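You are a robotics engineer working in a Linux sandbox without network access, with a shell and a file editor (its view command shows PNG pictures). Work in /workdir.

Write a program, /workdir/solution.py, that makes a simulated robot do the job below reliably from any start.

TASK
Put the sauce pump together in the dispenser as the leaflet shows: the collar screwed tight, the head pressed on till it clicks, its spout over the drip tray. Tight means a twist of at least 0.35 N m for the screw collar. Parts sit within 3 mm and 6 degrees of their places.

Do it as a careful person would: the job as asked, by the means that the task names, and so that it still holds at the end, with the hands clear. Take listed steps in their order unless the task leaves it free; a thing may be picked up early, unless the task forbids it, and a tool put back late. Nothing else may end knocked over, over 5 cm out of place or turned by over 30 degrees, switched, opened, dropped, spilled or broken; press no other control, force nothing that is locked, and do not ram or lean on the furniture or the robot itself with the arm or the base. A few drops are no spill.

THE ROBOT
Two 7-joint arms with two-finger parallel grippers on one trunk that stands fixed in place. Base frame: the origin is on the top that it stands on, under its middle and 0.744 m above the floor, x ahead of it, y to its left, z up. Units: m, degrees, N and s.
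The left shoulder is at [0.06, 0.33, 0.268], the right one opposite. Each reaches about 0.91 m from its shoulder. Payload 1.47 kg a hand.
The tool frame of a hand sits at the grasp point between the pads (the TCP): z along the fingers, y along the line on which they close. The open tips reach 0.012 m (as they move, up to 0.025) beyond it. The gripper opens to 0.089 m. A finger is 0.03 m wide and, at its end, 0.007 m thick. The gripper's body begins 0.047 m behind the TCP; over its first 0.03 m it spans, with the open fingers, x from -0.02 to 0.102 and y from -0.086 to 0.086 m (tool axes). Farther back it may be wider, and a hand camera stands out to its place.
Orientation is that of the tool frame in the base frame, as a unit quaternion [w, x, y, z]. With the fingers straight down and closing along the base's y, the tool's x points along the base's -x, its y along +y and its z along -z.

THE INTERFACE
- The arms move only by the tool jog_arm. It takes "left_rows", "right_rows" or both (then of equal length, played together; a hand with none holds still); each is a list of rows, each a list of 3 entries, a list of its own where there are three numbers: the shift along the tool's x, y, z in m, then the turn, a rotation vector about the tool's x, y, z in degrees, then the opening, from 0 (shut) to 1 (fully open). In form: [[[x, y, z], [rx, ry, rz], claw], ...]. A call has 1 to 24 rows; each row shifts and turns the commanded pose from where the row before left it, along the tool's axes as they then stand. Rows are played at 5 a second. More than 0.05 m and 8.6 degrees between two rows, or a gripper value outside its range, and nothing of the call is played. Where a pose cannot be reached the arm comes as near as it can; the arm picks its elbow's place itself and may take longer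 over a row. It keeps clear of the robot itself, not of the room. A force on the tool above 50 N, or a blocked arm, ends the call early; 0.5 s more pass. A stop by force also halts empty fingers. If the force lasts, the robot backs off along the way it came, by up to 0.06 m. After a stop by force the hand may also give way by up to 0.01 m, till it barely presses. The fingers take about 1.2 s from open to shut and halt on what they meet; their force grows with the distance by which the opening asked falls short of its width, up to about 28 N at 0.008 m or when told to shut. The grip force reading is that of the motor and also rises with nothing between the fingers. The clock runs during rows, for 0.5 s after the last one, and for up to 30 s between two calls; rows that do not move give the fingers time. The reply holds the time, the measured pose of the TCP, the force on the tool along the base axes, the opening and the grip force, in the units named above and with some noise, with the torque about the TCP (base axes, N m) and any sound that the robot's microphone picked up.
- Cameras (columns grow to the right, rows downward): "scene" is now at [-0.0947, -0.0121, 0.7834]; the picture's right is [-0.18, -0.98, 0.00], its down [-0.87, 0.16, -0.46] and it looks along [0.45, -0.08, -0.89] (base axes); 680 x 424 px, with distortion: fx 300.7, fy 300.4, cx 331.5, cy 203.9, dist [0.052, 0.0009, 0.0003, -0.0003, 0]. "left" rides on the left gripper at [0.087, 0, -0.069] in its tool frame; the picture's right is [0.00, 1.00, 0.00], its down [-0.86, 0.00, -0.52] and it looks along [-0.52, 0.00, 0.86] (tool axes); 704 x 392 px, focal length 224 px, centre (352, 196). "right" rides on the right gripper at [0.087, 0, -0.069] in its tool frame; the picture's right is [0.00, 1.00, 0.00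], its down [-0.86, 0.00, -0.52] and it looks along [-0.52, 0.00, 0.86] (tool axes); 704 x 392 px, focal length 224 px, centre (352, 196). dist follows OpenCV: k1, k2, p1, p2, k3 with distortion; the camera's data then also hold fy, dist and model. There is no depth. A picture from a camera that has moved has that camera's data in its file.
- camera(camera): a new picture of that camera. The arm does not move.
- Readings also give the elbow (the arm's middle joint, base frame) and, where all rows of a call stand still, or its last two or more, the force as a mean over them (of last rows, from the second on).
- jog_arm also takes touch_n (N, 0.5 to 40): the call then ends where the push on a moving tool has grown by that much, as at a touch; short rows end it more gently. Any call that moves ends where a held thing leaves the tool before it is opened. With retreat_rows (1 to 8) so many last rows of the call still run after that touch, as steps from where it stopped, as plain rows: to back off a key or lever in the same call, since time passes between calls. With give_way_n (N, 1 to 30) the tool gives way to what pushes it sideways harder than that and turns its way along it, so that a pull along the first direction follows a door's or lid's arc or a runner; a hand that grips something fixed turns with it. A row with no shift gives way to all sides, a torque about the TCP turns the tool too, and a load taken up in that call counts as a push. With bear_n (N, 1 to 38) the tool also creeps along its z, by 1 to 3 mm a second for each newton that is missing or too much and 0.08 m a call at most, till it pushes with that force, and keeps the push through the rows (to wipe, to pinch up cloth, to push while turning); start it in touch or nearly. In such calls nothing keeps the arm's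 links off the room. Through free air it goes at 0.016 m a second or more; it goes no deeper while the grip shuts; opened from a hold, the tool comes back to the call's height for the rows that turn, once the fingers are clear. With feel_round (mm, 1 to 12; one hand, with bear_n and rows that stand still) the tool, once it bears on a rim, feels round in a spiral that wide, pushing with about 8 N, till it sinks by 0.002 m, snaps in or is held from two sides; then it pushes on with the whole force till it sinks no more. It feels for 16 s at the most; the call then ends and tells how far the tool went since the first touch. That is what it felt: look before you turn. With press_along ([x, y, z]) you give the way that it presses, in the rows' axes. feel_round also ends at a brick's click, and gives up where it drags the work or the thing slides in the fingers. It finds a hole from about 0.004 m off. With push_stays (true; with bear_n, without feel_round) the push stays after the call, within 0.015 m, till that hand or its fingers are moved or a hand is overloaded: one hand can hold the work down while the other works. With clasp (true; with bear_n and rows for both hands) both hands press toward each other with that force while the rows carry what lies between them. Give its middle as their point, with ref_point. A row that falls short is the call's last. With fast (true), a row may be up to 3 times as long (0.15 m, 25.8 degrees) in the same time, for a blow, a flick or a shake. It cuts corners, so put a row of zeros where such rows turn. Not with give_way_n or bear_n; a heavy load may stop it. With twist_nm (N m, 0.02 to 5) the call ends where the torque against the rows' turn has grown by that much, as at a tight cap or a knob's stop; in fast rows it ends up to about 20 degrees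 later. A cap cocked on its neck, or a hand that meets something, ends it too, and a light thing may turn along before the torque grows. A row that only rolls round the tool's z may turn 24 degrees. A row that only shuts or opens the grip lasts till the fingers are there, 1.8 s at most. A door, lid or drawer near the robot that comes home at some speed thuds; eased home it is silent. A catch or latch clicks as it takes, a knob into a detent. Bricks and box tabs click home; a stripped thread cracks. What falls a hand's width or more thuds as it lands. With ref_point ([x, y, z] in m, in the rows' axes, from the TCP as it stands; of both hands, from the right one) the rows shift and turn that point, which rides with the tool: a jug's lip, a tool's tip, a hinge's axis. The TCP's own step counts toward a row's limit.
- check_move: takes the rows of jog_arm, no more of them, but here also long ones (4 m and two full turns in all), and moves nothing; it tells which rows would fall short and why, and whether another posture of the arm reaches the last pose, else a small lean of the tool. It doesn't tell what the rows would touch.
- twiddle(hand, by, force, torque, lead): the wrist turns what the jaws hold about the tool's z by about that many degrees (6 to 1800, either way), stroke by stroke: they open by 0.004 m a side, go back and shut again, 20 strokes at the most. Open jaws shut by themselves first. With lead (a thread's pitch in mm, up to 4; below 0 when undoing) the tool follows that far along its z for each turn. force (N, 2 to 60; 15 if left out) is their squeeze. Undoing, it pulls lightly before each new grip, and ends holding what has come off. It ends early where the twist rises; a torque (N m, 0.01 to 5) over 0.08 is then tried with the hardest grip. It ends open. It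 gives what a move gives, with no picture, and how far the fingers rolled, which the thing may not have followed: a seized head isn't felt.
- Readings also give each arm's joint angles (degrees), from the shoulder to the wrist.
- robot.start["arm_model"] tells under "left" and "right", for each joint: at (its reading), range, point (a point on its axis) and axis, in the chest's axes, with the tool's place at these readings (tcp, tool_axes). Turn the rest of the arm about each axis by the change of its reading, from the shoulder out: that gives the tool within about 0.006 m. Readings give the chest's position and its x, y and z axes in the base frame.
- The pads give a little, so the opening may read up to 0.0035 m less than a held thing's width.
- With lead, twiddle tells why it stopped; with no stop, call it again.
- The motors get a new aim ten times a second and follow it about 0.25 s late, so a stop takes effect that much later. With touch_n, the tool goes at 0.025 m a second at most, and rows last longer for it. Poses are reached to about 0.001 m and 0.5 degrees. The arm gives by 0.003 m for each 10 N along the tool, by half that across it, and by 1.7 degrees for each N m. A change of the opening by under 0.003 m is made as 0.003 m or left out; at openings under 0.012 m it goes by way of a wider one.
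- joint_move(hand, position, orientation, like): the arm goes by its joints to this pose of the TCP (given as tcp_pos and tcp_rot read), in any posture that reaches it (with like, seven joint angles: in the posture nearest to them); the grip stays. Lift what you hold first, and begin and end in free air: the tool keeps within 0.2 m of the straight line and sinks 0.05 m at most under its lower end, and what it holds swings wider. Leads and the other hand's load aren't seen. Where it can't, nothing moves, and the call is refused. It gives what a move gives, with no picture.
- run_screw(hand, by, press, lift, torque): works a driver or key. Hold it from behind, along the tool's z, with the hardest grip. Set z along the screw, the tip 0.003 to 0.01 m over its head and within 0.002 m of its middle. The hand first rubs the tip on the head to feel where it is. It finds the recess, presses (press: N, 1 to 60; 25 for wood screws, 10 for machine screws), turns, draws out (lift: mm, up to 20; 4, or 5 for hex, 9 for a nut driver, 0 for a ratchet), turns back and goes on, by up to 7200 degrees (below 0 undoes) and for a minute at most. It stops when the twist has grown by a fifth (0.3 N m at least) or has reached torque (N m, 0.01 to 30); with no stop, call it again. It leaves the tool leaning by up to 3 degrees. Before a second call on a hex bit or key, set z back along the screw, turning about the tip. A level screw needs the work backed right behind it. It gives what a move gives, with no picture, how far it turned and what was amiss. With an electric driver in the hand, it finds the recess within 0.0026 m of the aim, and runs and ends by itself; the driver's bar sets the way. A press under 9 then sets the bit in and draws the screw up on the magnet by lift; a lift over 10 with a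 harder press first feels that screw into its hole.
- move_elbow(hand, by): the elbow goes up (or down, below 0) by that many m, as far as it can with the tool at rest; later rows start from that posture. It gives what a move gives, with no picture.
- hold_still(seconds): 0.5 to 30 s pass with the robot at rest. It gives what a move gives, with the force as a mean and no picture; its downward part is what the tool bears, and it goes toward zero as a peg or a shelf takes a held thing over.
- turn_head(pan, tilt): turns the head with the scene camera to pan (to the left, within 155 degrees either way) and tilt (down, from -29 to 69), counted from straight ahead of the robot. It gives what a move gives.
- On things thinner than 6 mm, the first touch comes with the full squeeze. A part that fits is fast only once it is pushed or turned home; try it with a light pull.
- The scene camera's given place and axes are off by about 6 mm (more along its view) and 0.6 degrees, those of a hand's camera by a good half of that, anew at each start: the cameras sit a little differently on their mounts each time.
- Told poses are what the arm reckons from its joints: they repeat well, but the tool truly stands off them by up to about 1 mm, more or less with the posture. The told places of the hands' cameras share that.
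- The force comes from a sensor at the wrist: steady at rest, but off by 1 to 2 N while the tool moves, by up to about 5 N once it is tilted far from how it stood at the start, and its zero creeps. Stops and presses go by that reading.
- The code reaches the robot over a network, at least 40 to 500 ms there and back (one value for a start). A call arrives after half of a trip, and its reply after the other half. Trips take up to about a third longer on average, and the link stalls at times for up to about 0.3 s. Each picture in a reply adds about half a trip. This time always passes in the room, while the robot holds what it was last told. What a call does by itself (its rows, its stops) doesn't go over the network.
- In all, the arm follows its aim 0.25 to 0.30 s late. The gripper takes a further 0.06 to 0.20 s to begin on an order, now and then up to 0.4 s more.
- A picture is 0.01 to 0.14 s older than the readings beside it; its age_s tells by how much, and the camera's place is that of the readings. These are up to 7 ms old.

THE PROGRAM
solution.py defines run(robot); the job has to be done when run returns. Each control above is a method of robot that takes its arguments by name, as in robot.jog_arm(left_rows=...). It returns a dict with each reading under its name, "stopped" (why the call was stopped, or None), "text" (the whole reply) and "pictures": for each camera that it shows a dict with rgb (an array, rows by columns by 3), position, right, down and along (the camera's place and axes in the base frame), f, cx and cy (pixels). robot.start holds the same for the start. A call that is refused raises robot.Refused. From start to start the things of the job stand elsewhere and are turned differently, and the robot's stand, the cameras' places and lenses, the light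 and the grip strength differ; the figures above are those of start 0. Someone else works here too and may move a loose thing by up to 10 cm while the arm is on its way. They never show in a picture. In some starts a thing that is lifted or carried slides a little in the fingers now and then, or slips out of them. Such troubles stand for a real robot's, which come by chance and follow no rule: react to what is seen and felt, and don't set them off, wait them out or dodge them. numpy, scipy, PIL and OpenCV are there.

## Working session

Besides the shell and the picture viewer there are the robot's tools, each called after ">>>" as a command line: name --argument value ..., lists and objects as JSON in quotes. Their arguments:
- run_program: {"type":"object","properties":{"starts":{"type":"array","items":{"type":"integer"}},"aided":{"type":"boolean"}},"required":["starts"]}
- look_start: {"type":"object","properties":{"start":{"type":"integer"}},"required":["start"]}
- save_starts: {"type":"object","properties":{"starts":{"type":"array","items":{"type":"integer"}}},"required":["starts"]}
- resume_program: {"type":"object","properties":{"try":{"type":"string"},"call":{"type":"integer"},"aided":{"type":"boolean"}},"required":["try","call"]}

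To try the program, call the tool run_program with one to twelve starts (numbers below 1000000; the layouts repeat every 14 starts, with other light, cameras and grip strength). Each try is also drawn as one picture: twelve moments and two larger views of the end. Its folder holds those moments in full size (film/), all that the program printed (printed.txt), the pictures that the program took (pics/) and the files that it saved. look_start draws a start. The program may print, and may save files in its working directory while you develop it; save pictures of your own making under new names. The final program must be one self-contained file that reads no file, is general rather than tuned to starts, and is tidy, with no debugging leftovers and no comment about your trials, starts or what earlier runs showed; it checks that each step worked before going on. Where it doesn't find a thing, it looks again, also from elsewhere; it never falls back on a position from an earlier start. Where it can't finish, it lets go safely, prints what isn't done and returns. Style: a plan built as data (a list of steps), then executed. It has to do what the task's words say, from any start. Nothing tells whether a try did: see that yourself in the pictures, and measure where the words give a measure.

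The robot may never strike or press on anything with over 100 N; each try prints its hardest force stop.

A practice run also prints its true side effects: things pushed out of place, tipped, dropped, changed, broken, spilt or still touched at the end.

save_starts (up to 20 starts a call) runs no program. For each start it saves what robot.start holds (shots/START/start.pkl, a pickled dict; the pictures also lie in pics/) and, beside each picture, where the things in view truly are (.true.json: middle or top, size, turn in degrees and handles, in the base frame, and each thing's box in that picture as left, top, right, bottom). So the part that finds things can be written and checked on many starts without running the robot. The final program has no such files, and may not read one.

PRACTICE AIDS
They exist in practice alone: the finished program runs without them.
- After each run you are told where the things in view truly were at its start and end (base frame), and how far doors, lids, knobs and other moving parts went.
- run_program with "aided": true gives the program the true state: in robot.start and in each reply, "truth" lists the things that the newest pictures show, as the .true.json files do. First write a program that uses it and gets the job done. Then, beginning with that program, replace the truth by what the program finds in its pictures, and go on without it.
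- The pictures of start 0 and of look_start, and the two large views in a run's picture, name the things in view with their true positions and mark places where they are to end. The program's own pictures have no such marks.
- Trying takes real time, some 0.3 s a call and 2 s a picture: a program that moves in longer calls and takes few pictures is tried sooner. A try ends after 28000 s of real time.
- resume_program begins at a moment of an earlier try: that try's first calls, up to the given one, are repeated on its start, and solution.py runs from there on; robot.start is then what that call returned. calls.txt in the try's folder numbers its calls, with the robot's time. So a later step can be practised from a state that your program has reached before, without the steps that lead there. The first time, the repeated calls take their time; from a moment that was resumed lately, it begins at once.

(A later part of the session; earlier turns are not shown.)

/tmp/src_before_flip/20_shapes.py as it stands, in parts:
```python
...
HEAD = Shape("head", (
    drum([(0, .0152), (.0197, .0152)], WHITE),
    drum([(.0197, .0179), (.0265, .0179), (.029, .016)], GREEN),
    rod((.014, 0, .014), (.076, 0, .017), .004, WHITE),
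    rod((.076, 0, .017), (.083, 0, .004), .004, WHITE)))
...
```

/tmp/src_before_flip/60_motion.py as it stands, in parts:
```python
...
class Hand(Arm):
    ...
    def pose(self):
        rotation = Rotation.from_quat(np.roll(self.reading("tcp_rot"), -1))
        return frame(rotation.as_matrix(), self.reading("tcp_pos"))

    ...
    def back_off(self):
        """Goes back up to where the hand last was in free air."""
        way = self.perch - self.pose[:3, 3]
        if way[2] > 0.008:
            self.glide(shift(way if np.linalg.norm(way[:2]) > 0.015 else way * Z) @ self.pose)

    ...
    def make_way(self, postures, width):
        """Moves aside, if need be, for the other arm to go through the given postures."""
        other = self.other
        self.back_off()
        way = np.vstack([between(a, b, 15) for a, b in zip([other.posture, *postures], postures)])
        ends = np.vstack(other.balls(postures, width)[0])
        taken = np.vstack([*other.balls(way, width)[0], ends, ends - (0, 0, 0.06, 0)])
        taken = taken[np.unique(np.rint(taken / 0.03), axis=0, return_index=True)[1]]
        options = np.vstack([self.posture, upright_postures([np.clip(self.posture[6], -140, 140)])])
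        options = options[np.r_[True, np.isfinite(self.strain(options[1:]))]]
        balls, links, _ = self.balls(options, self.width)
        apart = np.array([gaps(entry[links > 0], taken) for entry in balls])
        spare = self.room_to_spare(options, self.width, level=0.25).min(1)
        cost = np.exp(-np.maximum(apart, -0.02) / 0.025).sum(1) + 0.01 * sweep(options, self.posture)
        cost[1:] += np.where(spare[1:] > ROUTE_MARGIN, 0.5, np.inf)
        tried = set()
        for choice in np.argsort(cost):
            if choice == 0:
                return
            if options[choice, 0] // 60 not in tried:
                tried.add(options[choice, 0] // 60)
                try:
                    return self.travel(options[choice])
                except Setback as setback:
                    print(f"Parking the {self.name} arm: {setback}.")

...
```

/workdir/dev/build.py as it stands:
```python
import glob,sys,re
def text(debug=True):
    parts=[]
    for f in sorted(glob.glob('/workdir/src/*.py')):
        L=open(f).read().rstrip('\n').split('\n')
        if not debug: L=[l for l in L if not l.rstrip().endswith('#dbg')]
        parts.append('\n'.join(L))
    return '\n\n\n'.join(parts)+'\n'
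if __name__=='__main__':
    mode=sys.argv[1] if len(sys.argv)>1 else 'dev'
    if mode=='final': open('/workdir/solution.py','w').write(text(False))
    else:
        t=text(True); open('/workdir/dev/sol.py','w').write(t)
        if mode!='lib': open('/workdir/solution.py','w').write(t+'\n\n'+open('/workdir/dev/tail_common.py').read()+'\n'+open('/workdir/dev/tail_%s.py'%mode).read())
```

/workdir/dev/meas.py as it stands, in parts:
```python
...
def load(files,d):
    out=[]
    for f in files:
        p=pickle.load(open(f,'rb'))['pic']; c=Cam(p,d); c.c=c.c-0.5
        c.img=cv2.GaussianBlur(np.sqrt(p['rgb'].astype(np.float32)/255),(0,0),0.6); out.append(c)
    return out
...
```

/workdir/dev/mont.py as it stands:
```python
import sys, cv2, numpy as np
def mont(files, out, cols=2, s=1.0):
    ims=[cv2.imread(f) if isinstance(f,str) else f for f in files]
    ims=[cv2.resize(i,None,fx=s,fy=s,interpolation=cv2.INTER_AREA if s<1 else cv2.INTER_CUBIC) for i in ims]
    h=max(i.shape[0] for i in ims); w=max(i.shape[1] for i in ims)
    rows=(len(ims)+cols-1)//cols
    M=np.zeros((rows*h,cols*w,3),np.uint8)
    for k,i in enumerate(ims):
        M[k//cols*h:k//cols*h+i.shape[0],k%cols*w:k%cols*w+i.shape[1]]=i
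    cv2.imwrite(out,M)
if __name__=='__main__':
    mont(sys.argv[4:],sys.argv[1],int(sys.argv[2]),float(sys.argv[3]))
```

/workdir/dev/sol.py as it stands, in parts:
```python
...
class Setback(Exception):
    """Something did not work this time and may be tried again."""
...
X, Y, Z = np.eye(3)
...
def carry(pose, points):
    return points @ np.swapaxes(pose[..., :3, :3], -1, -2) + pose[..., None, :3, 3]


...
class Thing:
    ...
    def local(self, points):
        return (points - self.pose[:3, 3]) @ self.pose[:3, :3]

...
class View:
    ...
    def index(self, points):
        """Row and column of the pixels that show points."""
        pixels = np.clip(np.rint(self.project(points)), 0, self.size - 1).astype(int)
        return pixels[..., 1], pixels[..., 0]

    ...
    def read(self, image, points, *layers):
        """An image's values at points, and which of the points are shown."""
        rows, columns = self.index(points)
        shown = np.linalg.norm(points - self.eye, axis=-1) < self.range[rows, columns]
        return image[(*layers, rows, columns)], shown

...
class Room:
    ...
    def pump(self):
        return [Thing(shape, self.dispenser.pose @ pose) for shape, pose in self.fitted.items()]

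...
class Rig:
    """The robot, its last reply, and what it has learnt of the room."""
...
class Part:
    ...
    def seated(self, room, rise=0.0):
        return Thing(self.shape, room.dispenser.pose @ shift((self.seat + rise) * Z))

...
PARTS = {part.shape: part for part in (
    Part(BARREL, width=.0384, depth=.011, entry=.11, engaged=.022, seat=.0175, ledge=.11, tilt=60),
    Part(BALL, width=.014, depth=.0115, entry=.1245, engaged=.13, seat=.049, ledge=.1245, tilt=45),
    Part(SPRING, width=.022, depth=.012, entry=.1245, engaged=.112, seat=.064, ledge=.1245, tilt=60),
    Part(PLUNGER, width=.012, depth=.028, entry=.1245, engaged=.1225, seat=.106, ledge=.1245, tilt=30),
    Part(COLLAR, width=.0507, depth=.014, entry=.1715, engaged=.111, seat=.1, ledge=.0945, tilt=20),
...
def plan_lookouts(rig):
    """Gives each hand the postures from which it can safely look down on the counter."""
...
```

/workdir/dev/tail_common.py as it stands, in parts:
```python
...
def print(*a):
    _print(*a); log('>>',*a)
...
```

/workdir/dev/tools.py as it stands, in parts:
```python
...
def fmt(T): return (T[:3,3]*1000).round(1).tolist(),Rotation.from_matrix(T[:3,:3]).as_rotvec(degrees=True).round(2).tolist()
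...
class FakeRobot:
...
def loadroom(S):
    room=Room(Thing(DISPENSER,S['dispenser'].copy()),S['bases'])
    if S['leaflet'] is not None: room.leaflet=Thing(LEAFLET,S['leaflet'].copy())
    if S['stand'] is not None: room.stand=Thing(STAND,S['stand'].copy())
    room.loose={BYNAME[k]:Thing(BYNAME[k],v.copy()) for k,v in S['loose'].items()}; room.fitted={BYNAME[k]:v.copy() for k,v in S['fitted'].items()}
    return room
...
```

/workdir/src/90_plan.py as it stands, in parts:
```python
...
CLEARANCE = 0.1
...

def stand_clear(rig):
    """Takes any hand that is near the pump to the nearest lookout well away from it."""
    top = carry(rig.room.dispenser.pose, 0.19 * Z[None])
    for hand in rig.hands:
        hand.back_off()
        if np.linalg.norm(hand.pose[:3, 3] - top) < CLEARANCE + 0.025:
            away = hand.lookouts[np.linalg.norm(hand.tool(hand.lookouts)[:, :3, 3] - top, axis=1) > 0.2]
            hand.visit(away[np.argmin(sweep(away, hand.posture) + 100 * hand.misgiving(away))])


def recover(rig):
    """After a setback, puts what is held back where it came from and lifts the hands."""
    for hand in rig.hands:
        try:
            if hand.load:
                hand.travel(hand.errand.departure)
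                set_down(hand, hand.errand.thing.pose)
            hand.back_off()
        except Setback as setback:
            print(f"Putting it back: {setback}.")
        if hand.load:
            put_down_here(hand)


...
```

```bash
cd /workdir && tail -n +80 dev/tools.py; cat > dev/t47.py <<'E'
from tools import *
for d in sys.argv[1:]:
    f=sorted(glob.glob(d+'/v???.pkl'))[-1]
    D=pickle.load(open(d+'/start.pkl','rb')); rig=Rig(FakeRobot(D)); S=pickle.load(open(f,'rb'))['state']; rig.room=loadroom(S)
    plan_lookouts(rig)
    top=carry(rig.room.dispenser.pose,0.19*Z[None])
    print(d,fmt(rig.room.dispenser.pose),[ (len(h.lookouts),rig.room.dispenser.local(h.base).round(3)) for h in rig.hands])
E
python dev/t47.py runs/033* runs/029* runs/024*
```

```text
    return loadroom(S),V,T
SURVEYS=sorted(glob.glob('/workdir/runs/01[456]_start*'),key=lambda d:int(d.split('start')[-1])%14)
def rigof(d,f='end.pkl'):
    D=pickle.load(open(d+'/start.pkl','rb')); rig=Rig(FakeRobot(D)); S=pickle.load(open(d+'/'+f,'rb')); S=S.get('state',S); rig.room=loadroom(S)
    for h in rig.hands: h.mount.pose=S['mounts'][h.name]
    return rig
def chain(rig,part,t):
    out=[]; rig.room.loose[part.shape]=t
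    for k in range(5):
        t0=time.time(); job=rig,part,rig.room.loose[part.shape]; d=errand_to_pump(*job); e=d or errand_to_stand(*job) or errand_to_lay(*job) or errand_to_clear(*job)
        if not e: return out+['NONE %.0fs'%(time.time()-t0)]
        out.append('%s %s c%.1f tilt%.0f lean%.0f %.0fs'%('pump' if d else e.thing.shape.name,e.hand.name[0],e.cost,180-lean(e.grasp),lean(e.place),time.time()-t0))
        if d: return out
        rig.room.loose[e.thing.shape]=Thing(e.thing.shape,e.place)
    return out+['LONG']
sol.fmt=fmt; sol.wrong=lambda *a:None; sol.TAG=['']
runs/033_start152 ([195.8, -266.5, -4.9], [0.0, -0.0, 177.33]) [(115, array([ 0.164, -0.59 ,  0.005])), (388, array([0.133, 0.07 , 0.005]))]
runs/033_start154 ([308.7, -79.4, -1.2], [-0.0, 0.0, -165.71]) [(263, array([ 0.14 , -0.458,  0.001])), (401, array([0.303, 0.181, 0.001]))]
runs/033_start169 ([333.5, -174.5, -6.5], [-0.0, 0.0, -148.15]) [(150, array([-0.034, -0.573,  0.007])), (486, array([ 0.314, -0.012,  0.007]))]
runs/033_start171 ([408.0, -204.8, -7.9], [0.0, 0.0, -126.7]) [(58, array([-0.221, -0.599,  0.008])), (418, array([ 0.308, -0.204,  0.008]))]
runs/033_start173 ([518.5, 130.8, -2.2], [0.0, -0.0, 103.33]) [(314, array([0.3  , 0.4  , 0.002])), (85, array([-0.343,  0.552,  0.002]))]
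runs/029_start147 ([409.1, 80.0, -3.7], [0.0, -0.0, 102.24]) [(347, array([0.318, 0.288, 0.004])), (106, array([-0.327,  0.428,  0.004]))]
runs/029_start149 ([244.7, 145.8, 1.8], [0.0, -0.0, 136.74]) [(432, array([ 0.261, -0.008, -0.002])), (159, array([-0.192,  0.473, -0.002]))]
runs/029_start150 ([282.4, -97.6, -0.9], [-0.0, -0.0, -142.63]) [(159, array([-0.083, -0.475,  0.001])), (390, array([0.318, 0.05 , 0.001]))]
runs/029_start151 ([326.4, -158.5, -4.1], [-0.0, 0.0, -144.21]) [(130, array([-0.07 , -0.552,  0.004])), (449, array([ 0.316, -0.017,  0.004]))]
runs/029_start152 ([195.5, -265.6, -4.4], [0.0, -0.0, 177.18]) [(122, array([ 0.165, -0.588,  0.004])), (417, array([0.132, 0.071, 0.004]))]
runs/029_start153 ([264.5, -89.0, -8.9], [-0.0, 0.0, -138.64]) [(151, array([-0.123, -0.449,  0.009])), (369, array([0.313, 0.046, 0.009]))]
runs/029_start154 ([309.0, -78.8, -2.6], [0.0, 0.0, -165.49]) [(273, array([ 0.139, -0.458,  0.003])), (425, array([0.304, 0.181, 0.003]))]
runs/029_start156 ([359.2, -214.3, -2.2], [-0.0, 0.0, -136.05]) [(73, array([-0.162, -0.6  ,  0.002])), (463, array([ 0.296, -0.124,  0.002]))]
runs/029_start160 ([335.6, 128.6, -5.0], [0.0, -0.0, 122.77]) [(392, array([0.318, 0.123, 0.005])), (167, array([-0.237,  0.48 ,  0.005]))]
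runs/029_start162 ([576.6, -82.1, -3.8], [-0.0, 0.0, -97.17]) [(62, array([-0.344, -0.564,  0.004])), (358, array([ 0.31 , -0.482,  0.004]))]
runs/024_start140 ([308.9, -79.8, -2.3], [-0.0, 0.0, -165.43]) [(259, array([ 0.138, -0.459,  0.002])), (409, array([0.304, 0.18 , 0.002]))]
runs/024_start141 ([333.2, -174.4, -6.3], [-0.0, 0.0, -148.29]) [(152, array([-0.033, -0.573,  0.006])), (481, array([ 0.314, -0.011,  0.006]))]
runs/024_start142 ([359.4, -214.0, -1.9], [-0.0, 0.0, -136.1]) [(77, array([-0.161, -0.6  ,  0.002])), (463, array([ 0.296, -0.124,  0.002]))]
runs/024_start143 ([406.5, -207.0, -8.1], [-0.0, -0.0, -126.65]) [(61, array([-0.224, -0.599,  0.008])), (425, array([ 0.306, -0.205,  0.008]))]
runs/024_start144 ([497.1, -74.7, -4.9], [-0.0, -0.0, -100.79]) [(118, array([-0.316, -0.505,  0.005])), (303, array([ 0.333, -0.381,  0.005]))]
runs/024_start145 ([519.9, 129.8, -2.2], [0.0, 0.0, 103.19]) [(316, array([0.3  , 0.402, 0.002])), (86, array([-0.343,  0.553,  0.002]))]
runs/024_start146 ([335.3, 128.2, -6.0], [-0.0, -0.0, 122.62]) [(392, array([0.318, 0.123, 0.006])), (160, array([-0.238,  0.479,  0.006]))]
runs/024_start148 ([575.4, -82.5, -1.5], [-0.0, -0.0, -97.06]) [(78, array([-0.346, -0.562,  0.001])), (366, array([ 0.309, -0.481,  0.001]))]
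```

```bash
cd /workdir && python - <<'E'
import re
p='src/60_motion.py'; s=open(p).read()
s=s.replace('''        other = self.other
        self.back_off()
        way = np.vstack(''','''        other = self.other
        way = np.vstack(''')
s=s.replace('''        taken = taken[np.unique(np.rint(taken / 0.03), axis=0, return_index=True)[1]]
        options''','''        self.keep_off(taken[np.unique(np.rint(taken / 0.03), axis=0, return_index=True)[1]])

    def keep_off(self, taken):
        """Parks well clear of the room that the given balls take up, unless it is so already."""
        self.back_off()
        options''')
open(p,'w').write(s)
p='src/90_plan.py'; s=open(p).read()
a=s.index('def stand_clear'); b=s.index('def recover')
s=s[:a]+'''def stand_clear(rig):
    """Parks the hands well away from the pump."""
    head = PARTS[HEAD].seated(rig.room)
    for hand in rig.hands:
        hand.keep_off(np.r_[head.middle, CLEARANCE][None])
        if np.linalg.norm(hand.pose[:3, 3] - head.middle) < CLEARANCE:
            raise Setback(f"the {hand.name} hand is still over the pump")


'''+s[b:]
open(p,'w').write(s)
E
cat src/10_geometry.py src/20_shapes.py; cat dev/t43.py
```

```text
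# ---------------------------------------------------------------- geometry

X, Y, Z = np.eye(3)


def unit(vectors):
    return vectors / (np.linalg.norm(vectors, axis=-1, keepdims=True) + 1e-12)


def shift(offset):
    """The pose, or stack of poses, that shifts by offset."""
    offset = np.asarray(offset, float)
    pose = np.tile(np.eye(4), offset.shape[:-1] + (1, 1))
    pose[..., :3, 3] = offset
    return pose


def turn(axis, degrees):
    """The pose, or stack of poses, that turns about an axis through the origin."""
    angle = np.radians(degrees)[..., None, None]
    skew = np.zeros((4, 4))
    skew[:3, :3] = np.cross(np.eye(3), axis)
    return np.eye(4) + np.sin(angle) * skew + (1 - np.cos(angle)) * (skew @ skew)


def frame(rotation, origin):
    pose = shift(origin)
    pose[:3, :3] = rotation
    return pose


def twist(step):
    """The pose for a shift and a rotation vector in radians."""
    return frame(Rotation.from_rotvec(step[3:]).as_matrix(), step[:3])


def carry(pose, points):
    return points @ np.swapaxes(pose[..., :3, :3], -1, -2) + pose[..., None, :3, 3]


def wrap(degrees):
    return (degrees + 180) % 360 - 180


def heading(vector):
    return np.degrees(np.arctan2(vector[..., 1], vector[..., 0]))


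def lean(pose):
    """How far the z axis of a pose is from upright."""
    return np.degrees(np.arccos(np.clip(pose[2, 2], -1, 1)))


def span(low, high, step):
    return np.linspace(low, high, int(round((high - low) / step)) + 1)


def grid(*axes):
    return np.stack(np.meshgrid(*axes, indexing="ij"), -1).reshape(-1, len(axes)).astype(float)


def patch(reach, step):
    """Level offsets that fill a square."""
    side = span(-reach, reach, step)
    return grid(side, side, [0])


inverse = np.linalg.inv
DOWN = turn(Y, 180)


class Solid:
    """A convex body of one colour."""

    def __init__(self, corners, colour, spacing):
        hull = ConvexHull(corners)
        self.corners, self.colour = corners, colour
        self.planes = np.unique(hull.equations.round(6), axis=0)
        self.middle = (corners.min(0) + corners.max(0)) / 2
        self.radius = np.linalg.norm(corners - self.middle, axis=1).max()
        samples = []
        for face, neighbours in enumerate(hull.neighbors):
            for opposite, other in enumerate(neighbours):
                normals = hull.equations[[face, other], :3]
                if other > face and normals[0] @ normals[1] < 0.9999:
                    a, b = corners[np.delete(hull.simplices[face], opposite)]
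                    count = int(np.ceil(np.linalg.norm(b - a) / spacing))
                    samples += [(a + (b - a) * (k + 0.5) / count, unit(b - a), *normals)
                                for k in range(count)]
        self.edges = np.array(samples).transpose(1, 0, 2)
        self.core = self.middle + 0.8 * (corners - self.middle)

    def distance(self, points):
        return (points @ self.planes[:, :3].T + self.planes[:, 3]).max(-1)

    def outline(self, eye):
        """Points and tangents of the creases and of the silhouette."""
        points, along, one, other = self.edges
        sight = eye - points
        facing = ((one * sight).sum(1) > 0).astype(int) + ((other * sight).sum(1) > 0)
        crease = (one * other).sum(1) < 0.6
        keep = (facing == 1) | (crease & (facing == 2))
        tangents = np.where(crease[:, None], along, unit(np.cross(one + other, sight)))
        return points[keep], tangents[keep]

    def hides(self, points, eye):
        outside = points @ self.planes[:, :3].T + self.planes[:, 3] + 3e-4
        rate = (eye - points) @ self.planes[:, :3].T
        crossing = -outside / np.where(abs(rate) < 1e-12, 1e-12, rate)
        enter = np.where(rate < 0, crossing, 0).max(1)
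        leave = np.where(rate >= 0, crossing, 1).min(1)
        return np.maximum(enter, 0) < np.minimum(leave, 1)


def box(xs, ys, zs, colour=None, spacing=0.008):
    return Solid(grid(xs, ys, zs), colour, spacing)


def circle(z, radius, count=32):
    angle = np.arange(count) * 2 * np.pi / count
    return np.c_[radius * np.cos(angle), radius * np.sin(angle), np.full(count, z)]


def drum(profile, colour=None, pose=np.eye(4), count=24):
    """A solid of revolution from (height, radius) pairs."""
    rings = [circle(z, radius / np.cos(np.pi / count), count) for z, radius in profile]
    size = max(radius for _, radius in profile)
    return Solid(carry(pose, np.vstack(rings)), colour, max(0.002, size * 7 / count))


@dataclass(frozen=True, eq=False)
class Shape:
    """Convex solids, and the rims of the holes in them."""
    name: str
    solids: tuple
    rims: tuple = ()

    @cached_property
    def corners(self):
        return np.vstack([solid.corners for solid in self.solids])

    @cached_property
    def height(self):
        return self.corners[:, 2].max()

    def hides(self, points, eye):
        return np.any([solid.hides(points, eye) for solid in self.solids], axis=0)

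    def outline(self, eye):
        pieces = [solid.outline(eye) for solid in self.solids]
        pieces += [(points, unit(np.cross(Z, points))) for points in self.rims]
        points, tangents = (np.vstack(column) for column in zip(*pieces))
        seen = ~self.hides(points, eye)
        return points[seen], tangents[seen]


@dataclass(eq=False)
class Thing:
    shape: Shape
    pose: np.ndarray

    @property
    def middle(self):
        return self.pose[:3, 3] + self.pose[:3, 2] * self.shape.height / 2

    @property
    def corners(self):
        return carry(self.pose, self.shape.corners)

    def moved(self, motion):
        return Thing(self.shape, motion @ self.pose)

    def local(self, points):
        return (points - self.pose[:3, 3]) @ self.pose[:3, :3]

    def outline(self, eye):
        points, tangents = self.shape.outline(self.local(eye))
        return carry(self.pose, points), tangents @ self.pose[:3, :3].T

    def hides(self, points, eye):
        return self.shape.hides(self.local(points), self.local(eye))

    def distance(self, points, horizon=0.12):
        """Distance of points from the thing, told no farther than the horizon."""
        local = self.local(points)
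        distance = np.full(points.shape[:-1], horizon)
        for solid in self.shape.solids:
            near = ((local - solid.middle) ** 2).sum(-1) < (solid.radius + horizon) ** 2
            distance[near] = np.minimum(distance[near], solid.distance(local[near]))
        return distance
# ---------------------------------------------------------------- what the things look like

WHITE, STEEL, BLACK, GREEN, FLOOR = range(1, 6)


def rod(start, end, radius, colour):
    run = np.subtract(end, start)
    pose = shift(start) @ turn(Y, 90 - np.degrees(np.arctan2(run[2], run[0])))
    return drum([(0, radius), (np.linalg.norm(run), radius)], colour, pose, 12)


BARREL = Shape("barrel", (
    drum([(0, .0068), (.022, .0068)], WHITE),
    drum([(.022, .0068), (.033, .0154), (.094, .0154)], WHITE),
    drum([(.094, .0194), (.107, .0194)], WHITE)), (circle(.107, .0125),))
BALL = Shape("ball", (
    drum([(.007 * (1 - np.cos(a)), .007 * np.sin(a)) for a in np.radians(span(4, 176, 21.5))],
         STEEL, count=16),))
SPRING = Shape("spring", (drum([(0, .0108), (.042, .0108)], STEEL),))
PLUNGER = Shape("plunger", (
    drum([(0, .0115), (.015, .0115)], WHITE),
    drum([(.015, .006), (.055, .006)], STEEL),
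    drum([(.055, .0048), (.0645, .0048), (.0655, .004)], STEEL, count=16)))
COLLAR = Shape("collar", (drum([(0, .0253), (.028, .0253)], BLACK, count=32),),
               (circle(.028, .007), circle(0, .021)))
RING = Shape("portion ring", (drum([(0, .0123), (.014, .0123)], GREEN),),
             (circle(.014, .007), circle(0, .007)))
HEAD = Shape("head", (
    drum([(0, .0152), (.0197, .0152)], WHITE),
    drum([(.0197, .0179), (.0265, .0179), (.029, .016)], GREEN),
    rod((.014, 0, .014), (.076, 0, .017), .004, WHITE),
    rod((.076, 0, .017), (.083, 0, .004), .004, WHITE)))

DISPENSER = Shape("dispenser", (
    box((-.07, .125), (-.075, .075), (-.003, 0), FLOOR),
    box((.062, .118), (-.048, .048), (0, .005), FLOOR),
    drum([(0, .055), (.09, .055)], count=48),
    drum([(.09, .0565), (.0945, .0565)], count=48),
    drum([(.0945, .02), (.11, .02)])), (circle(.11, .0162),))
DEPTH, LENGTH = (-.465, .385), (-.65, .65)  # the counter that the dispenser is screwed to
SCREWS = grid((-.06, .1155), (-.0655, .0655), [0])
FITTINGS = Shape("screws", tuple(drum([(0, .0035), (.002, .0035)], pose=shift(screw), count=8)
                                 for screw in SCREWS))
STAND = Shape("drying stand", (
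    box((-.104, .104), (-.0315, .0315), (0, .008), FLOOR),
    drum([(.008, .0195), (.062, .0195)], pose=shift(-.075 * X)),
    drum([(.008, .006), (.016, .006)], count=12),
    drum([(.008, .006), (.016, .006)], pose=shift(.07 * X), count=12)))
CARD = np.array([(x, y, z) for x in (-.21, .21) for y, z in ((-.0965, 0), (.038, .265))])
LEAFLET = Shape("leaflet", (Solid(np.vstack([CARD, CARD + .001 * Y]), None, .012),))
TENT = Shape("leaflet with its prop", (
    Solid(np.vstack([CARD, grid((-.21, .21), [.0965], [0])]), None, .02),))
FOOTPLATE = Shape("footplate", (box((-.075, .075), (-.075, .075), (-.012, .004)),
                                drum([(0, .065), (.016, .065)])))

FULL_OPENING = 0.0887


def fingertip(width):
    """How far the fingertips reach beyond the TCP at an opening."""
    return np.sqrt(0.055 ** 2 - (width / 2 - 0.0087) ** 2) - 0.030


@lru_cache(maxsize=None)
def fingers(width):
    """The two finger plates with their pads, in the tool frame."""
    tip, solids = fingertip(width), []
    for side in (1, -1):
        face, seam, back = side * (width / 2 + np.array([0.0003, 0.002, 0.008]))
        solids += [box((-.015, .015), (seam, back), (tip - .04, tip), spacing=0.002),
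                   box((-.014, .014), (face, seam), (tip - .039, tip - .001), spacing=0.002)]
    return Shape("fingers", tuple(solids))
# Monte-Carlo: fallen / moved parts, can they be fetched?
from tools import *
from multiprocessing import Pool
RUNS=sorted({int(d.split('start')[1])%14:d for d in sorted(glob.glob('runs/02[349]_*')) if os.path.exists(d+'/s02.pkl') and len(pickle.load(open(d+'/s02.pkl','rb'))['loose'])==7}.values())
ORDER=[BARREL,BALL,SPRING,PLUNGER,COLLAR,RING,HEAD]
def case(seed,mode):
    rng=np.random.default_rng(seed); d=RUNS[rng.integers(len(RUNS))]; rig=rigof(d,'s02.pkl'); room=rig.room; sh=ORDER[seed%7]
    for o in ORDER[:seed%7]: room.loose.pop(o); room.fitted[o]=shift(PARTS[o].seat*Z)
    t0=room.loose.pop(sh)
    robot=np.vstack([MAST_BALLS,*(h.column for h in rig.hands)])
    for k in range(1000):
        if mode in('fall','flip'):
            s=rng.choice([0,rng.random(),1],p=[.3,.5,.2]); p=t0.middle*(1-s)+s*room.dispenser.middle+rng.normal(0,.12 if sh is BALL else .06,3)
            rests=[r for r in FALLEN[sh] if (r[0]<170)==(mode=='fall')] or [UPRIGHT]; r=rests[rng.integers(len(rests))]
            t=Thing(sh,shift(p)@turn(Z,rng.random()*360)@resting(sh,r).pose)
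        else:
            t=t0.moved(shift(t0.middle+turn(Z,rng.random()*360)[:3,0]*rng.uniform(.03,.1))@turn(Z,rng.uniform(-30,30))@shift(-t0.middle))
        t=settled(room,t); c=t.corners; x,y,_=room.dispenser.local(t.middle)
        if room.distance(c+.001*Z).min()>0 and gaps(np.c_[c,0*c[:,0]],robot).min()>0 and DEPTH[0]<x<DEPTH[1]-.02 and abs(y)<.63 and room.distance(t.middle[None])[0]>.004: break
    return d,rig,t
def job(a):
    d,rig,t=case(*a); return a[0],d[-3:],t.shape.name,t.middle[:2].round(2),rig.room.dispenser.local(t.middle)[:2].round(2),chain(rig,PARTS[t.shape],t)
if __name__=='__main__':
    seeds=eval(sys.argv[2]); N={}
    for r in Pool(2).imap(job,[(s,sys.argv[1]) for s in seeds]):
        ok=r[-1][-1].startswith('pump'); N.setdefault(r[2],[]).append(len(r[-1]) if ok else 0)
        if not ok or len(sys.argv)>3: print(*r,flush=True)
    for k,v in N.items(): print(k,''.join(map(str,v)))
```

```bash
cd /workdir && cat dev/tail_main.py; python dev/build.py main && python -c "import ast;ast.parse(open('solution.py').read())" && (nohup nice python dev/t43.py fall "range(140)" > /tmp/t43_fall.txt 2>&1 &) ; echo ok
```

```text
ok
```

>>> run_program --starts '[174,175,176,177,178,179,180,181,182,183,184,187]' --aided true

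```text
start 174: the program ran to its end; ended at 572 s after 392 calls; force stops 0; side effects: none; picture: runs/034_start174/film.png
truly, at the start (base frame, m): pump barrel middle [0.584, 0.22, 0.046], turned 135.0 degrees; valve ball middle [0.647, 0.403, 0.0], turned 126.0 degrees; pump spring middle [0.205, 0.223, 0.003], turned 53.0 degrees; pump plunger middle [0.12, 0.097, 0.025], turned -47.0 degrees; portion ring middle [0.359, 0.318, 0.0], turned -147.0 degrees; screw collar middle [0.06, -0.16, 0.007], turned 30.0 degrees; pump head middle [0.026, 0.133, 0.007], turned -106.0 degrees; sauce pump leaflet middle [0.573, -0.039, 0.125], turned -127.0 degrees; drying stand middle [0.523, 0.291, 0.024], turned -147.0 degrees
truly, at the end (base frame, m): pump plunger middle [0.336, 0.129, 0.134], turned -83.0 degrees; portion ring middle [0.336, 0.129, 0.131], turned -129.0 degrees; screw collar middle [0.336, 0.129, 0.11], turned -144.0 degrees; pump head middle [0.317, 0.158, 0.17], turned -147.0 degrees
Trying to push the plunger into the barrel: the plunger has slipped out of the fingers.
The pump is put together.

start 175: the program ran to its end; ended at 558 s after 387 calls; force stops 0; side effects: none; picture: runs/034_start175/film.png
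truly, at the start (base frame, m): pump barrel middle [0.799, 0.279, 0.048], turned -146.0 degrees; valve ball middle [0.471, 0.263, 0.001], turned -62.0 degrees; pump spring middle [0.353, 0.217, 0.005], turned 163.0 degrees; pump plunger middle [0.384, 0.238, 0.027], turned 92.0 degrees; portion ring middle [0.312, 0.284, 0.001], turned 119.0 degrees; screw collar middle [0.185, 0.148, 0.008], turned -128.0 degrees; pump head middle [0.18, -0.028, 0.009], turned -109.0 degrees; sauce pump leaflet middle [0.545, -0.144, 0.127], turned -167.0 degrees
truly, at the end (base frame, m): portion ring middle [0.409, 0.079, 0.132], turned 87.0 degrees; screw collar middle [0.409, 0.079, 0.111], turned 26.0 degrees; pump head middle [0.401, 0.113, 0.171], turned -167.0 degrees; sauce pump leaflet middle [0.545, -0.144, 0.127], turned -167.0 degrees
Trying to put the spring into the barrel: the fingers met something on their way to the spring.
The pump is put together.

start 176: the program ran to its end; ended at 547 s after 356 calls; force stops 0; side effects: none; picture: runs/034_start176/film.png
truly, at the start (base frame, m): pump barrel middle [0.201, -0.155, 0.056], turned 37.0 degrees; valve ball middle [0.456, -0.175, 0.001], turned -16.0 degrees; pump spring middle [0.514, -0.263, 0.015], turned 38.0 degrees; pump plunger middle [0.822, -0.258, 0.027], turned -100.0 degrees; portion ring middle [0.627, -0.277, 0.001], turned -7.0 degrees; screw collar middle [0.753, -0.276, 0.008], turned 163.0 degrees; pump head middle [0.776, -0.119, 0.009], turned -163.0 degrees; sauce pump leaflet middle [0.707, 0.183, 0.127], turned -18.0 degrees; drying stand middle [0.299, -0.165, 0.025], turned 9.0 degrees
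truly, at the end (base frame, m): pump barrel middle [0.576, -0.082, 0.068], turned 77.0 degrees; valve ball middle [0.576, -0.082, 0.053], turned 48.0 degrees; portion ring middle [0.576, -0.082, 0.132], turned 1.0 degrees; screw collar middle [0.576, -0.082, 0.111], turned -4.0 degrees; pump head middle [0.571, -0.116, 0.171], turned -7.0 degrees
The pump is put together.

start 177: the program ran to its end; ended at 557 s after 380 calls; force stops 0; side effects: none; picture: runs/034_start177/film.png
truly, at the start (base frame, m): pump barrel middle [0.306, 0.258, 0.061], turned 32.0 degrees; valve ball middle [0.366, 0.43, 0.007], turned -65.0 degrees; pump spring middle [0.451, 0.277, 0.021], turned -69.0 degrees; pump plunger middle [-0.098, -0.116, 0.032], turned -71.0 degrees; portion ring middle [0.064, 0.221, 0.007], turned -55.0 degrees; screw collar middle [0.202, 0.35, 0.014], turned 158.0 degrees; pump head middle [0.125, -0.02, 0.014], turned 31.0 degrees; sauce pump leaflet middle [0.501, 0.031, 0.132], turned -139.0 degrees; drying stand middle [0.39, 0.319, 0.031], turned -130.0 degrees
truly, at the end (base frame, m): portion ring middle [0.245, 0.146, 0.138], turned -57.0 degrees; screw collar middle [0.244, 0.145, 0.117], turned 30.0 degrees; pump head middle [0.219, 0.169, 0.176], turned -133.0 degrees; sauce pump leaflet middle [0.501, 0.031, 0.132], turned -139.0 degrees; drying stand middle [0.39, 0.319, 0.031], turned -130.0 degrees
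Trying to push the plunger into the barrel: there is no free way for the right arm.
Trying to slide the portion ring onto the stem: the right arm was stopped on its way: refused: it found no way there; nothing moved.
Putting it back: the right arm was stopped on its way: refused: it found no way there; nothing moved.
Trying to slide the portion ring onto the stem: the fingers met something on their way to the portion ring.
Trying to slide the portion ring onto the stem: the fingers met something on their way to the portion ring.
The pump is put together.

start 178: the program ran to its end; ended at 495 s after 317 calls; force stops 0; side effects: none; picture: runs/034_start178/film.png
truly, at the start (base frame, m): pump barrel middle [0.141, -0.22, 0.051], turned -19.0 degrees; valve ball middle [0.188, -0.034, 0.004], turned -7.0 degrees; pump spring middle [0.236, 0.133, 0.018], turned 12.0 degrees; pump plunger middle [0.107, -0.079, 0.03], turned 105.0 degrees; portion ring middle [0.294, -0.325, 0.004], turned 12.0 degrees; screw collar middle [0.4, -0.23, 0.011], turned 149.0 degrees; pump head middle [0.471, -0.393, 0.012], turned -32.0 degrees; sauce pump leaflet middle [0.508, 0.052, 0.13], turned -42.0 degrees; drying stand middle [0.106, 0.076, 0.028], turned -53.0 degrees
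truly, at the end (base frame, m): pump plunger middle [0.282, -0.098, 0.138], turned 127.0 degrees; portion ring middle [0.282, -0.097, 0.135], turned 18.0 degrees; screw collar middle [0.282, -0.098, 0.114], turned -31.0 degrees; pump head middle [0.254, -0.119, 0.174], turned -53.0 degrees; sauce pump leaflet middle [0.508, 0.052, 0.13], turned -42.0 degrees
The pump is put together.

start 179: the program ran to its end; ended at 443 s after 297 calls; force stops 0; side effects: none; picture: runs/034_start179/film.png
truly, at the start (base frame, m): pump barrel middle [0.287, 0.002, 0.047], turned -97.0 degrees; valve ball middle [0.299, -0.304, 0.001], turned -156.0 degrees; pump spring middle [0.231, 0.102, 0.015], turned -81.0 degrees; pump plunger middle [0.127, -0.08, 0.026], turned -142.0 degrees; portion ring middle [0.426, -0.388, 0.001], turned -168.0 degrees; screw collar middle [0.472, -0.226, 0.008], turned 68.0 degrees; pump head middle [0.532, -0.495, 0.008], turned 146.0 degrees; sauce pump leaflet middle [0.594, -0.027, 0.126], turned -38.0 degrees; drying stand middle [0.154, 0.019, 0.025], turned -54.0 degrees
truly, at the end (base frame, m): pump plunger middle [0.327, -0.159, 0.135], turned -125.0 degrees; portion ring middle [0.327, -0.159, 0.132], turned -117.0 degrees; screw collar middle [0.326, -0.159, 0.111], turned -112.0 degrees; pump head middle [0.299, -0.178, 0.172], turned -55.0 degrees
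The pump is put together.

start 180: the program ran to its end; ended at 757 s after 380 calls; force stops 0; side effects: none; picture: runs/034_start180/film.png
truly, at the start (base frame, m): pump barrel middle [0.09, -0.003, 0.048], turned -29.0 degrees; valve ball middle [0.236, -0.017, 0.001], turned -74.0 degrees; pump spring middle [-0.002, -0.201, 0.015], turned 68.0 degrees; pump plunger middle [0.047, -0.559, 0.027], turned -129.0 degrees; portion ring middle [0.233, -0.474, 0.001], turned 162.0 degrees; screw collar middle [0.259, -0.56, 0.008], turned -141.0 degrees; pump head middle [0.186, -0.68, 0.009], turned 143.0 degrees; sauce pump leaflet middle [0.393, -0.275, 0.127], turned -92.0 degrees; drying stand middle [0.172, -0.02, 0.025], turned -93.0 degrees
truly, at the end (base frame, m): pump plunger middle [0.194, -0.266, 0.135], turned -12.0 degrees; portion ring middle [0.195, -0.266, 0.132], turned -126.0 degrees; screw collar middle [0.195, -0.266, 0.111], turned 104.0 degrees; pump head middle [0.16, -0.265, 0.171], turned -92.0 degrees
The pump is put together.

start 181: the program ran to its end; ended at 670 s after 394 calls; force stops 0; side effects: none; picture: runs/034_start181/film.png
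truly, at the start (base frame, m): pump barrel middle [0.168, 0.122, 0.044], turned -39.0 degrees; valve ball middle [0.174, 0.05, -0.003], turned 60.0 degrees; pump spring middle [0.006, -0.121, 0.011], turned 86.0 degrees; pump plunger middle [0.403, -0.206, 0.023], turned 142.0 degrees; portion ring middle [0.079, -0.219, -0.003], turned -134.0 degrees; screw collar middle [0.241, -0.297, 0.004], turned 124.0 degrees; pump head middle [0.395, -0.327, 0.005], turned 16.0 degrees; sauce pump leaflet middle [0.491, 0.01, 0.123], turned -59.0 degrees
truly, at the end (base frame, m): portion ring middle [0.265, -0.09, 0.128], turned 118.0 degrees; screw collar middle [0.265, -0.09, 0.107], turned -32.0 degrees; pump head middle [0.239, -0.113, 0.167], turned -48.0 degrees; sauce pump leaflet middle [0.491, 0.01, 0.123], turned -59.0 degrees
Trying to drop the ball into the barrel: the fingers met something on their way to the ball.
Trying to drop the ball into the barrel: the fingers met something on their way to the ball.
Trying to drop the ball into the barrel: the fingers met something on their way to the ball.
Trying to drop the ball into the barrel: the fingers met something on their way to the ball.
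Trying to drop the ball into the barrel: the fingers met something on their way to the ball.
Trying to drop the ball into the barrel: the ball has moved.
The pump is put together.

start 182: the program ran to its end; ended at 1380 s after 808 calls; force stops 0; side effects: none; picture: runs/034_start182/film.png
truly, at the start (base frame, m): pump barrel middle [0.212, 0.294, 0.049], turned 155.0 degrees; valve ball middle [0.214, -0.119, 0.01], turned 26.0 degrees; pump spring middle [0.304, -0.215, 0.017], turned -61.0 degrees; pump plunger middle [0.199, -0.37, 0.028], turned -49.0 degrees; portion ring middle [0.243, -0.406, 0.003], turned 4.0 degrees; screw collar middle [0.441, -0.43, 0.01], turned 79.0 degrees; pump head middle [0.349, -0.343, 0.01], turned 7.0 degrees; sauce pump leaflet middle [0.6, -0.043, 0.128], turned -82.0 degrees; drying stand middle [0.213, 0.149, 0.027], turned -75.0 degrees
truly, at the end (base frame, m): pump plunger middle [0.308, -0.079, 0.137], turned -83.0 degrees; portion ring middle [0.112, -0.262, 0.008], turned 64.0 degrees; screw collar middle [0.308, -0.079, 0.112], turned 57.0 degrees; pump head middle [0.349, -0.343, 0.01], turned 7.0 degrees; drying stand middle [0.213, 0.149, 0.027], turned -75.0 degrees; sauce pump leaflet middle [0.6, -0.043, 0.128], turned -82.0 degrees
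Trying to set the collar on the neck: the collar has slipped out of the fingers.
Trying to slide the portion ring onto the stem: the portion ring has slipped out of the fingers.
Trying to slide the portion ring onto the stem: I cannot find the portion ring.
Trying to slide the portion ring onto the stem: I cannot find the portion ring.
Trying to slide the portion ring onto the stem: I cannot find the portion ring.
Trying to slide the portion ring onto the stem: I cannot find the portion ring.
Trying to slide the portion ring onto the stem: I cannot find the portion ring.
Trying to slide the portion ring onto the stem: I cannot find the portion ring.
Trying to slide the portion ring onto the stem: I cannot find the portion ring.
Trying to slide the portion ring onto the stem: I cannot find the portion ring.
Trying to slide the portion ring onto the stem: I cannot find the portion ring.
Not done: slide the portion ring onto the stem; press the head on till it clicks; point the spout over the drip tray; take the hands clear.

start 183: the program ran to its end; ended at 486 s after 301 calls; force stops 0; side effects: none; picture: runs/034_start183/film.png
truly, at the start (base frame, m): pump barrel middle [0.322, -0.002, 0.045], turned 49.0 degrees; valve ball middle [0.063, 0.141, -0.001], turned 152.0 degrees; pump spring middle [0.155, -0.144, 0.013], turned -136.0 degrees; pump plunger middle [0.439, -0.334, 0.024], turned -117.0 degrees; portion ring middle [0.517, -0.478, -0.001], turned -9.0 degrees; screw collar middle [0.332, -0.342, 0.006], turned -148.0 degrees; pump head middle [0.566, -0.292, 0.006], turned -7.0 degrees; sauce pump leaflet middle [0.637, -0.068, 0.124], turned -55.0 degrees; drying stand middle [0.174, 0.015, 0.023], turned -58.0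 degrees
truly, at the end (base frame, m): pump plunger middle [0.333, -0.175, 0.133], turned -87.0 degrees; portion ring middle [0.333, -0.175, 0.13], turned 23.0 degrees; screw collar middle [0.333, -0.175, 0.109], turned 117.0 degrees; pump head middle [0.303, -0.194, 0.169], turned -59.0 degrees
The pump is put together.

start 184: the program ran to its end; ended at 513 s after 331 calls; force stops 0; side effects: none; picture: runs/034_start184/film.png
truly, at the start (base frame, m): pump barrel middle [0.097, -0.216, 0.05], turned 106.0 degrees; valve ball middle [0.347, -0.143, 0.006], turned 6.0 degrees; pump spring middle [0.482, -0.212, 0.017], turned -70.0 degrees; pump plunger middle [0.176, -0.286, 0.029], turned -111.0 degrees; portion ring middle [0.419, -0.384, 0.003], turned -172.0 degrees; screw collar middle [0.492, -0.337, 0.01], turned 30.0 degrees; pump head middle [0.555, -0.466, 0.011], turned -60.0 degrees; sauce pump leaflet middle [0.535, 0.056, 0.129], turned -53.0 degrees
truly, at the end (base frame, m): pump barrel middle [0.359, -0.214, 0.07], turned 111.0 degrees; pump plunger middle [0.358, -0.214, 0.138], turned -68.0 degrees; portion ring middle [0.359, -0.214, 0.134], turned -133.0 degrees; screw collar middle [0.359, -0.214, 0.113], turned -143.0 degrees; pump head middle [0.333, -0.238, 0.173], turned -46.0 degrees; sauce pump leaflet middle [0.535, 0.056, 0.129], turned -53.0 degrees
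The pump is put together.

start 187: the program ran to its end; ended at 475 s after 288 calls; force stops 0; side effects: none; picture: runs/034_start187/film.png
truly, at the start (base frame, m): pump barrel middle [0.77, 0.054, 0.049], turned -138.0 degrees; pump spring middle [0.657, 0.1, 0.017], turned 137.0 degrees; pump plunger middle [0.317, 0.311, 0.028], turned 123.0 degrees; portion ring middle [0.371, 0.109, 0.003], turned 8.0 degrees; screw collar middle [0.429, 0.353, 0.01], turned -113.0 degrees; pump head middle [0.229, 0.135, 0.01], turned -35.0 degrees; sauce pump leaflet middle [0.505, -0.102, 0.128], turned -171.0 degrees
truly, at the end (base frame, m): pump plunger middle [0.518, 0.13, 0.137], turned 106.0 degrees; portion ring middle [0.518, 0.131, 0.133], turned 7.0 degrees; screw collar middle [0.519, 0.131, 0.112], turned 44.0 degrees; pump head middle [0.511, 0.164, 0.172], turned -167.0 degrees; sauce pump leaflet middle [0.505, -0.102, 0.128], turned -171.0 degrees
The pump is put together.
```

```bash
cd /workdir && cat /tmp/t43_fall.txt | cut -c1-200; grep -n -E ">>|DONE|errand|sought|lost" runs/034_start182/log.txt | cut -c1-150 | sed -n 20,75p
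```

```text
3 156 plunger [ 0.26 -0.21] [ 0.07 -0.07] ['NONE 8s']
10 154 plunger [ 0.13 -0.41] [0.25 0.28] ['NONE 31s']
17 154 plunger [ 0.14 -0.44] [0.25 0.3 ] ['NONE 36s']
55 162 head [ 0.87 -0.22] [0.11 0.31] ['NONE 12s']
77 138 barrel [ 0.03 -0.06] [ 0.18 -0.2 ] ['NONE 8s']
81 138 collar [ 0.3  -0.52] [-0.12  0.25] ['NONE 2s']
98 145 barrel [0.81 0.08] [-0.12 -0.27] ['NONE 11s']
118 147 head [ 0.09 -0.02] [-0.03  0.33] ['NONE 10s']
123 138 collar [ 0.27 -0.5 ] [-0.09  0.23] ['portion ring r c4.9 tilt20 lean0 15s', 'NONE 2s']
126 145 barrel [0.91 0.11] [-0.11 -0.38] ['NONE 6s']
131 149 portion ring [0.15 0.29] [ 0.17 -0.04] ['NONE 7s']
136 162 plunger [ 0.92 -0.21] [0.08 0.35] ['NONE 3s']
139 149 head [0.25 0.23] [ 0.05 -0.07] ['NONE 25s']
barrel 21121112221021011102
ball 11111221112111111111
spring 12211112111111111122
plunger 00033233222313213130
collar 23322322232032232022
portion ring 11111132111112211102
head 21121310322121130210
123:DONE drop the ball into the barrel t=164
124:errand spring left True 2.0 tilt 0 lean 0 [ 66.  28.  -0.  92.   0.  60. -54.] [ 59.   3.  -0. 117.   0.  60. -47.]
151:DONE put the spring into the barrel t=192
152:errand plunger left True 2.1 tilt 10 lean 0 [ 76.  52.  -0.  53.   9.  70. -62.] [  55.    5.   -0.  113.   10.   66. -115.]
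192:DONE push the plunger into the barrel t=234
193:errand collar right True 2.5 tilt 0 lean 0 [-15.  -6.  -0. 141.   0.  45.  30.] [ 45. -23.   0. 138.   0.  65.  16.]
210:   lost at [ 0.4418 -0.2769  0.1501] stopped (right hand): the held thing left the tool; the commanded pose is now the measured one 0.0211
211:>> Trying to set the collar on the neck: the collar has slipped out of the fingers.
214:   sought collar 0 0.51 [ 0.4746 -0.2363  0.0089]
215:errand collar right True 2.3 tilt 0 lean 0 [ 13.  -1.  -0. 135.   0.  46.  58.] [ 45. -23.   0. 138.   0.  65.  61.]
247:DONE set the collar on the neck t=297
268:DONE screw the collar tight t=382
269:errand portion ring left True 3.3 tilt 10 lean 0 [ 75.  67.  -0.  33.   3.  71. -15.] [ 63.   4.   0. 112. -10.  68. 112.]
289:   lost at [ 0.3116 -0.1261  0.2069] stopped (left hand): the held thing left the tool; the commanded pose is now the measured one 0.0
290:>> Trying to slide the portion ring onto the stem: the portion ring has slipped out of the fingers.
293:   sought portion ring None 0 None
294:   sought portion ring None 0 None
298:   sought portion ring None 0 None
299:   sought portion ring None 0 None
302:   sought portion ring None 0 None
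303:   sought portion ring None 0 None
307:   sought portion ring 0 0.0 [ 0.114  -0.24    0.0017]
308:   sought portion ring None 0 None
312:   sought portion ring 0 0.01 [ 0.105  -0.24    0.0017]
313:   sought portion ring 90 0.07 [ 0.117  -0.255   0.0071]
316:   sought portion ring 0 0.01 [ 0.105  -0.24    0.0017]
317:   sought portion ring 90 0.0 [0.702  0.219  0.0071]
320:   sought portion ring 0 0.01 [ 0.105  -0.24    0.0017]
321:   sought portion ring 90 0.0 [0.702  0.219  0.0071]
325:   sought portion ring 0 0.01 [ 0.105  -0.24    0.0017]
326:   sought portion ring 90 0.0 [0.702  0.192  0.0071]
331:   sought portion ring 0 0.01 [ 0.105  -0.24    0.0017]
332:   sought portion ring 90 0.0 [ 0.54   -0.666   0.0071]
335:   sought portion ring 0 0.01 [ 0.105  -0.24    0.0017]
336:   sought portion ring 90 0.0 [ 0.54   -0.666   0.0071]
340:   sought portion ring 0 0.01 [ 0.105  -0.24    0.0017]
341:   sought portion ring 90 0.0 [ 0.54   -0.666   0.0071]
345:   sought portion ring 0 0.01 [ 0.105  -0.24    0.0017]
346:   sought portion ring 90 0.0 [ 0.54   -0.666   0.0071]
349:   sought portion ring 0 0.01 [ 0.105  -0.24    0.0017]
350:   sought portion ring 90 0.0 [ 0.54   -0.666   0.0071]
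354:   sought portion ring 0 0.01 [ 0.105  -0.24    0.0017]
355:   sought portion ring 90 0.0 [ 0.54   -0.666   0.0071]
359:   sought portion ring 0 0.01 [ 0.105  -0.24    0.0017]
360:   sought portion ring 90 0.0 [ 0.54   -0.666   0.0071]
364:>> Trying to slide the portion ring onto the stem: I cannot find the portion ring.
367:   sought portion ring None 0 None
368:   sought portion ring None 0 None
371:   sought portion ring None 0 None
372:   sought portion ring None 0 None
376:   sought portion ring None 0 None
377:   sought portion ring None 0 None
381:   sought portion ring None 0 None
382:   sought portion ring None 0 None
386:   sought portion ring 0 0.01 [ 0.105  -0.24    0.0017]
387:   sought portion ring 90 0.07 [ 0.117  -0.255   0.0071]
```

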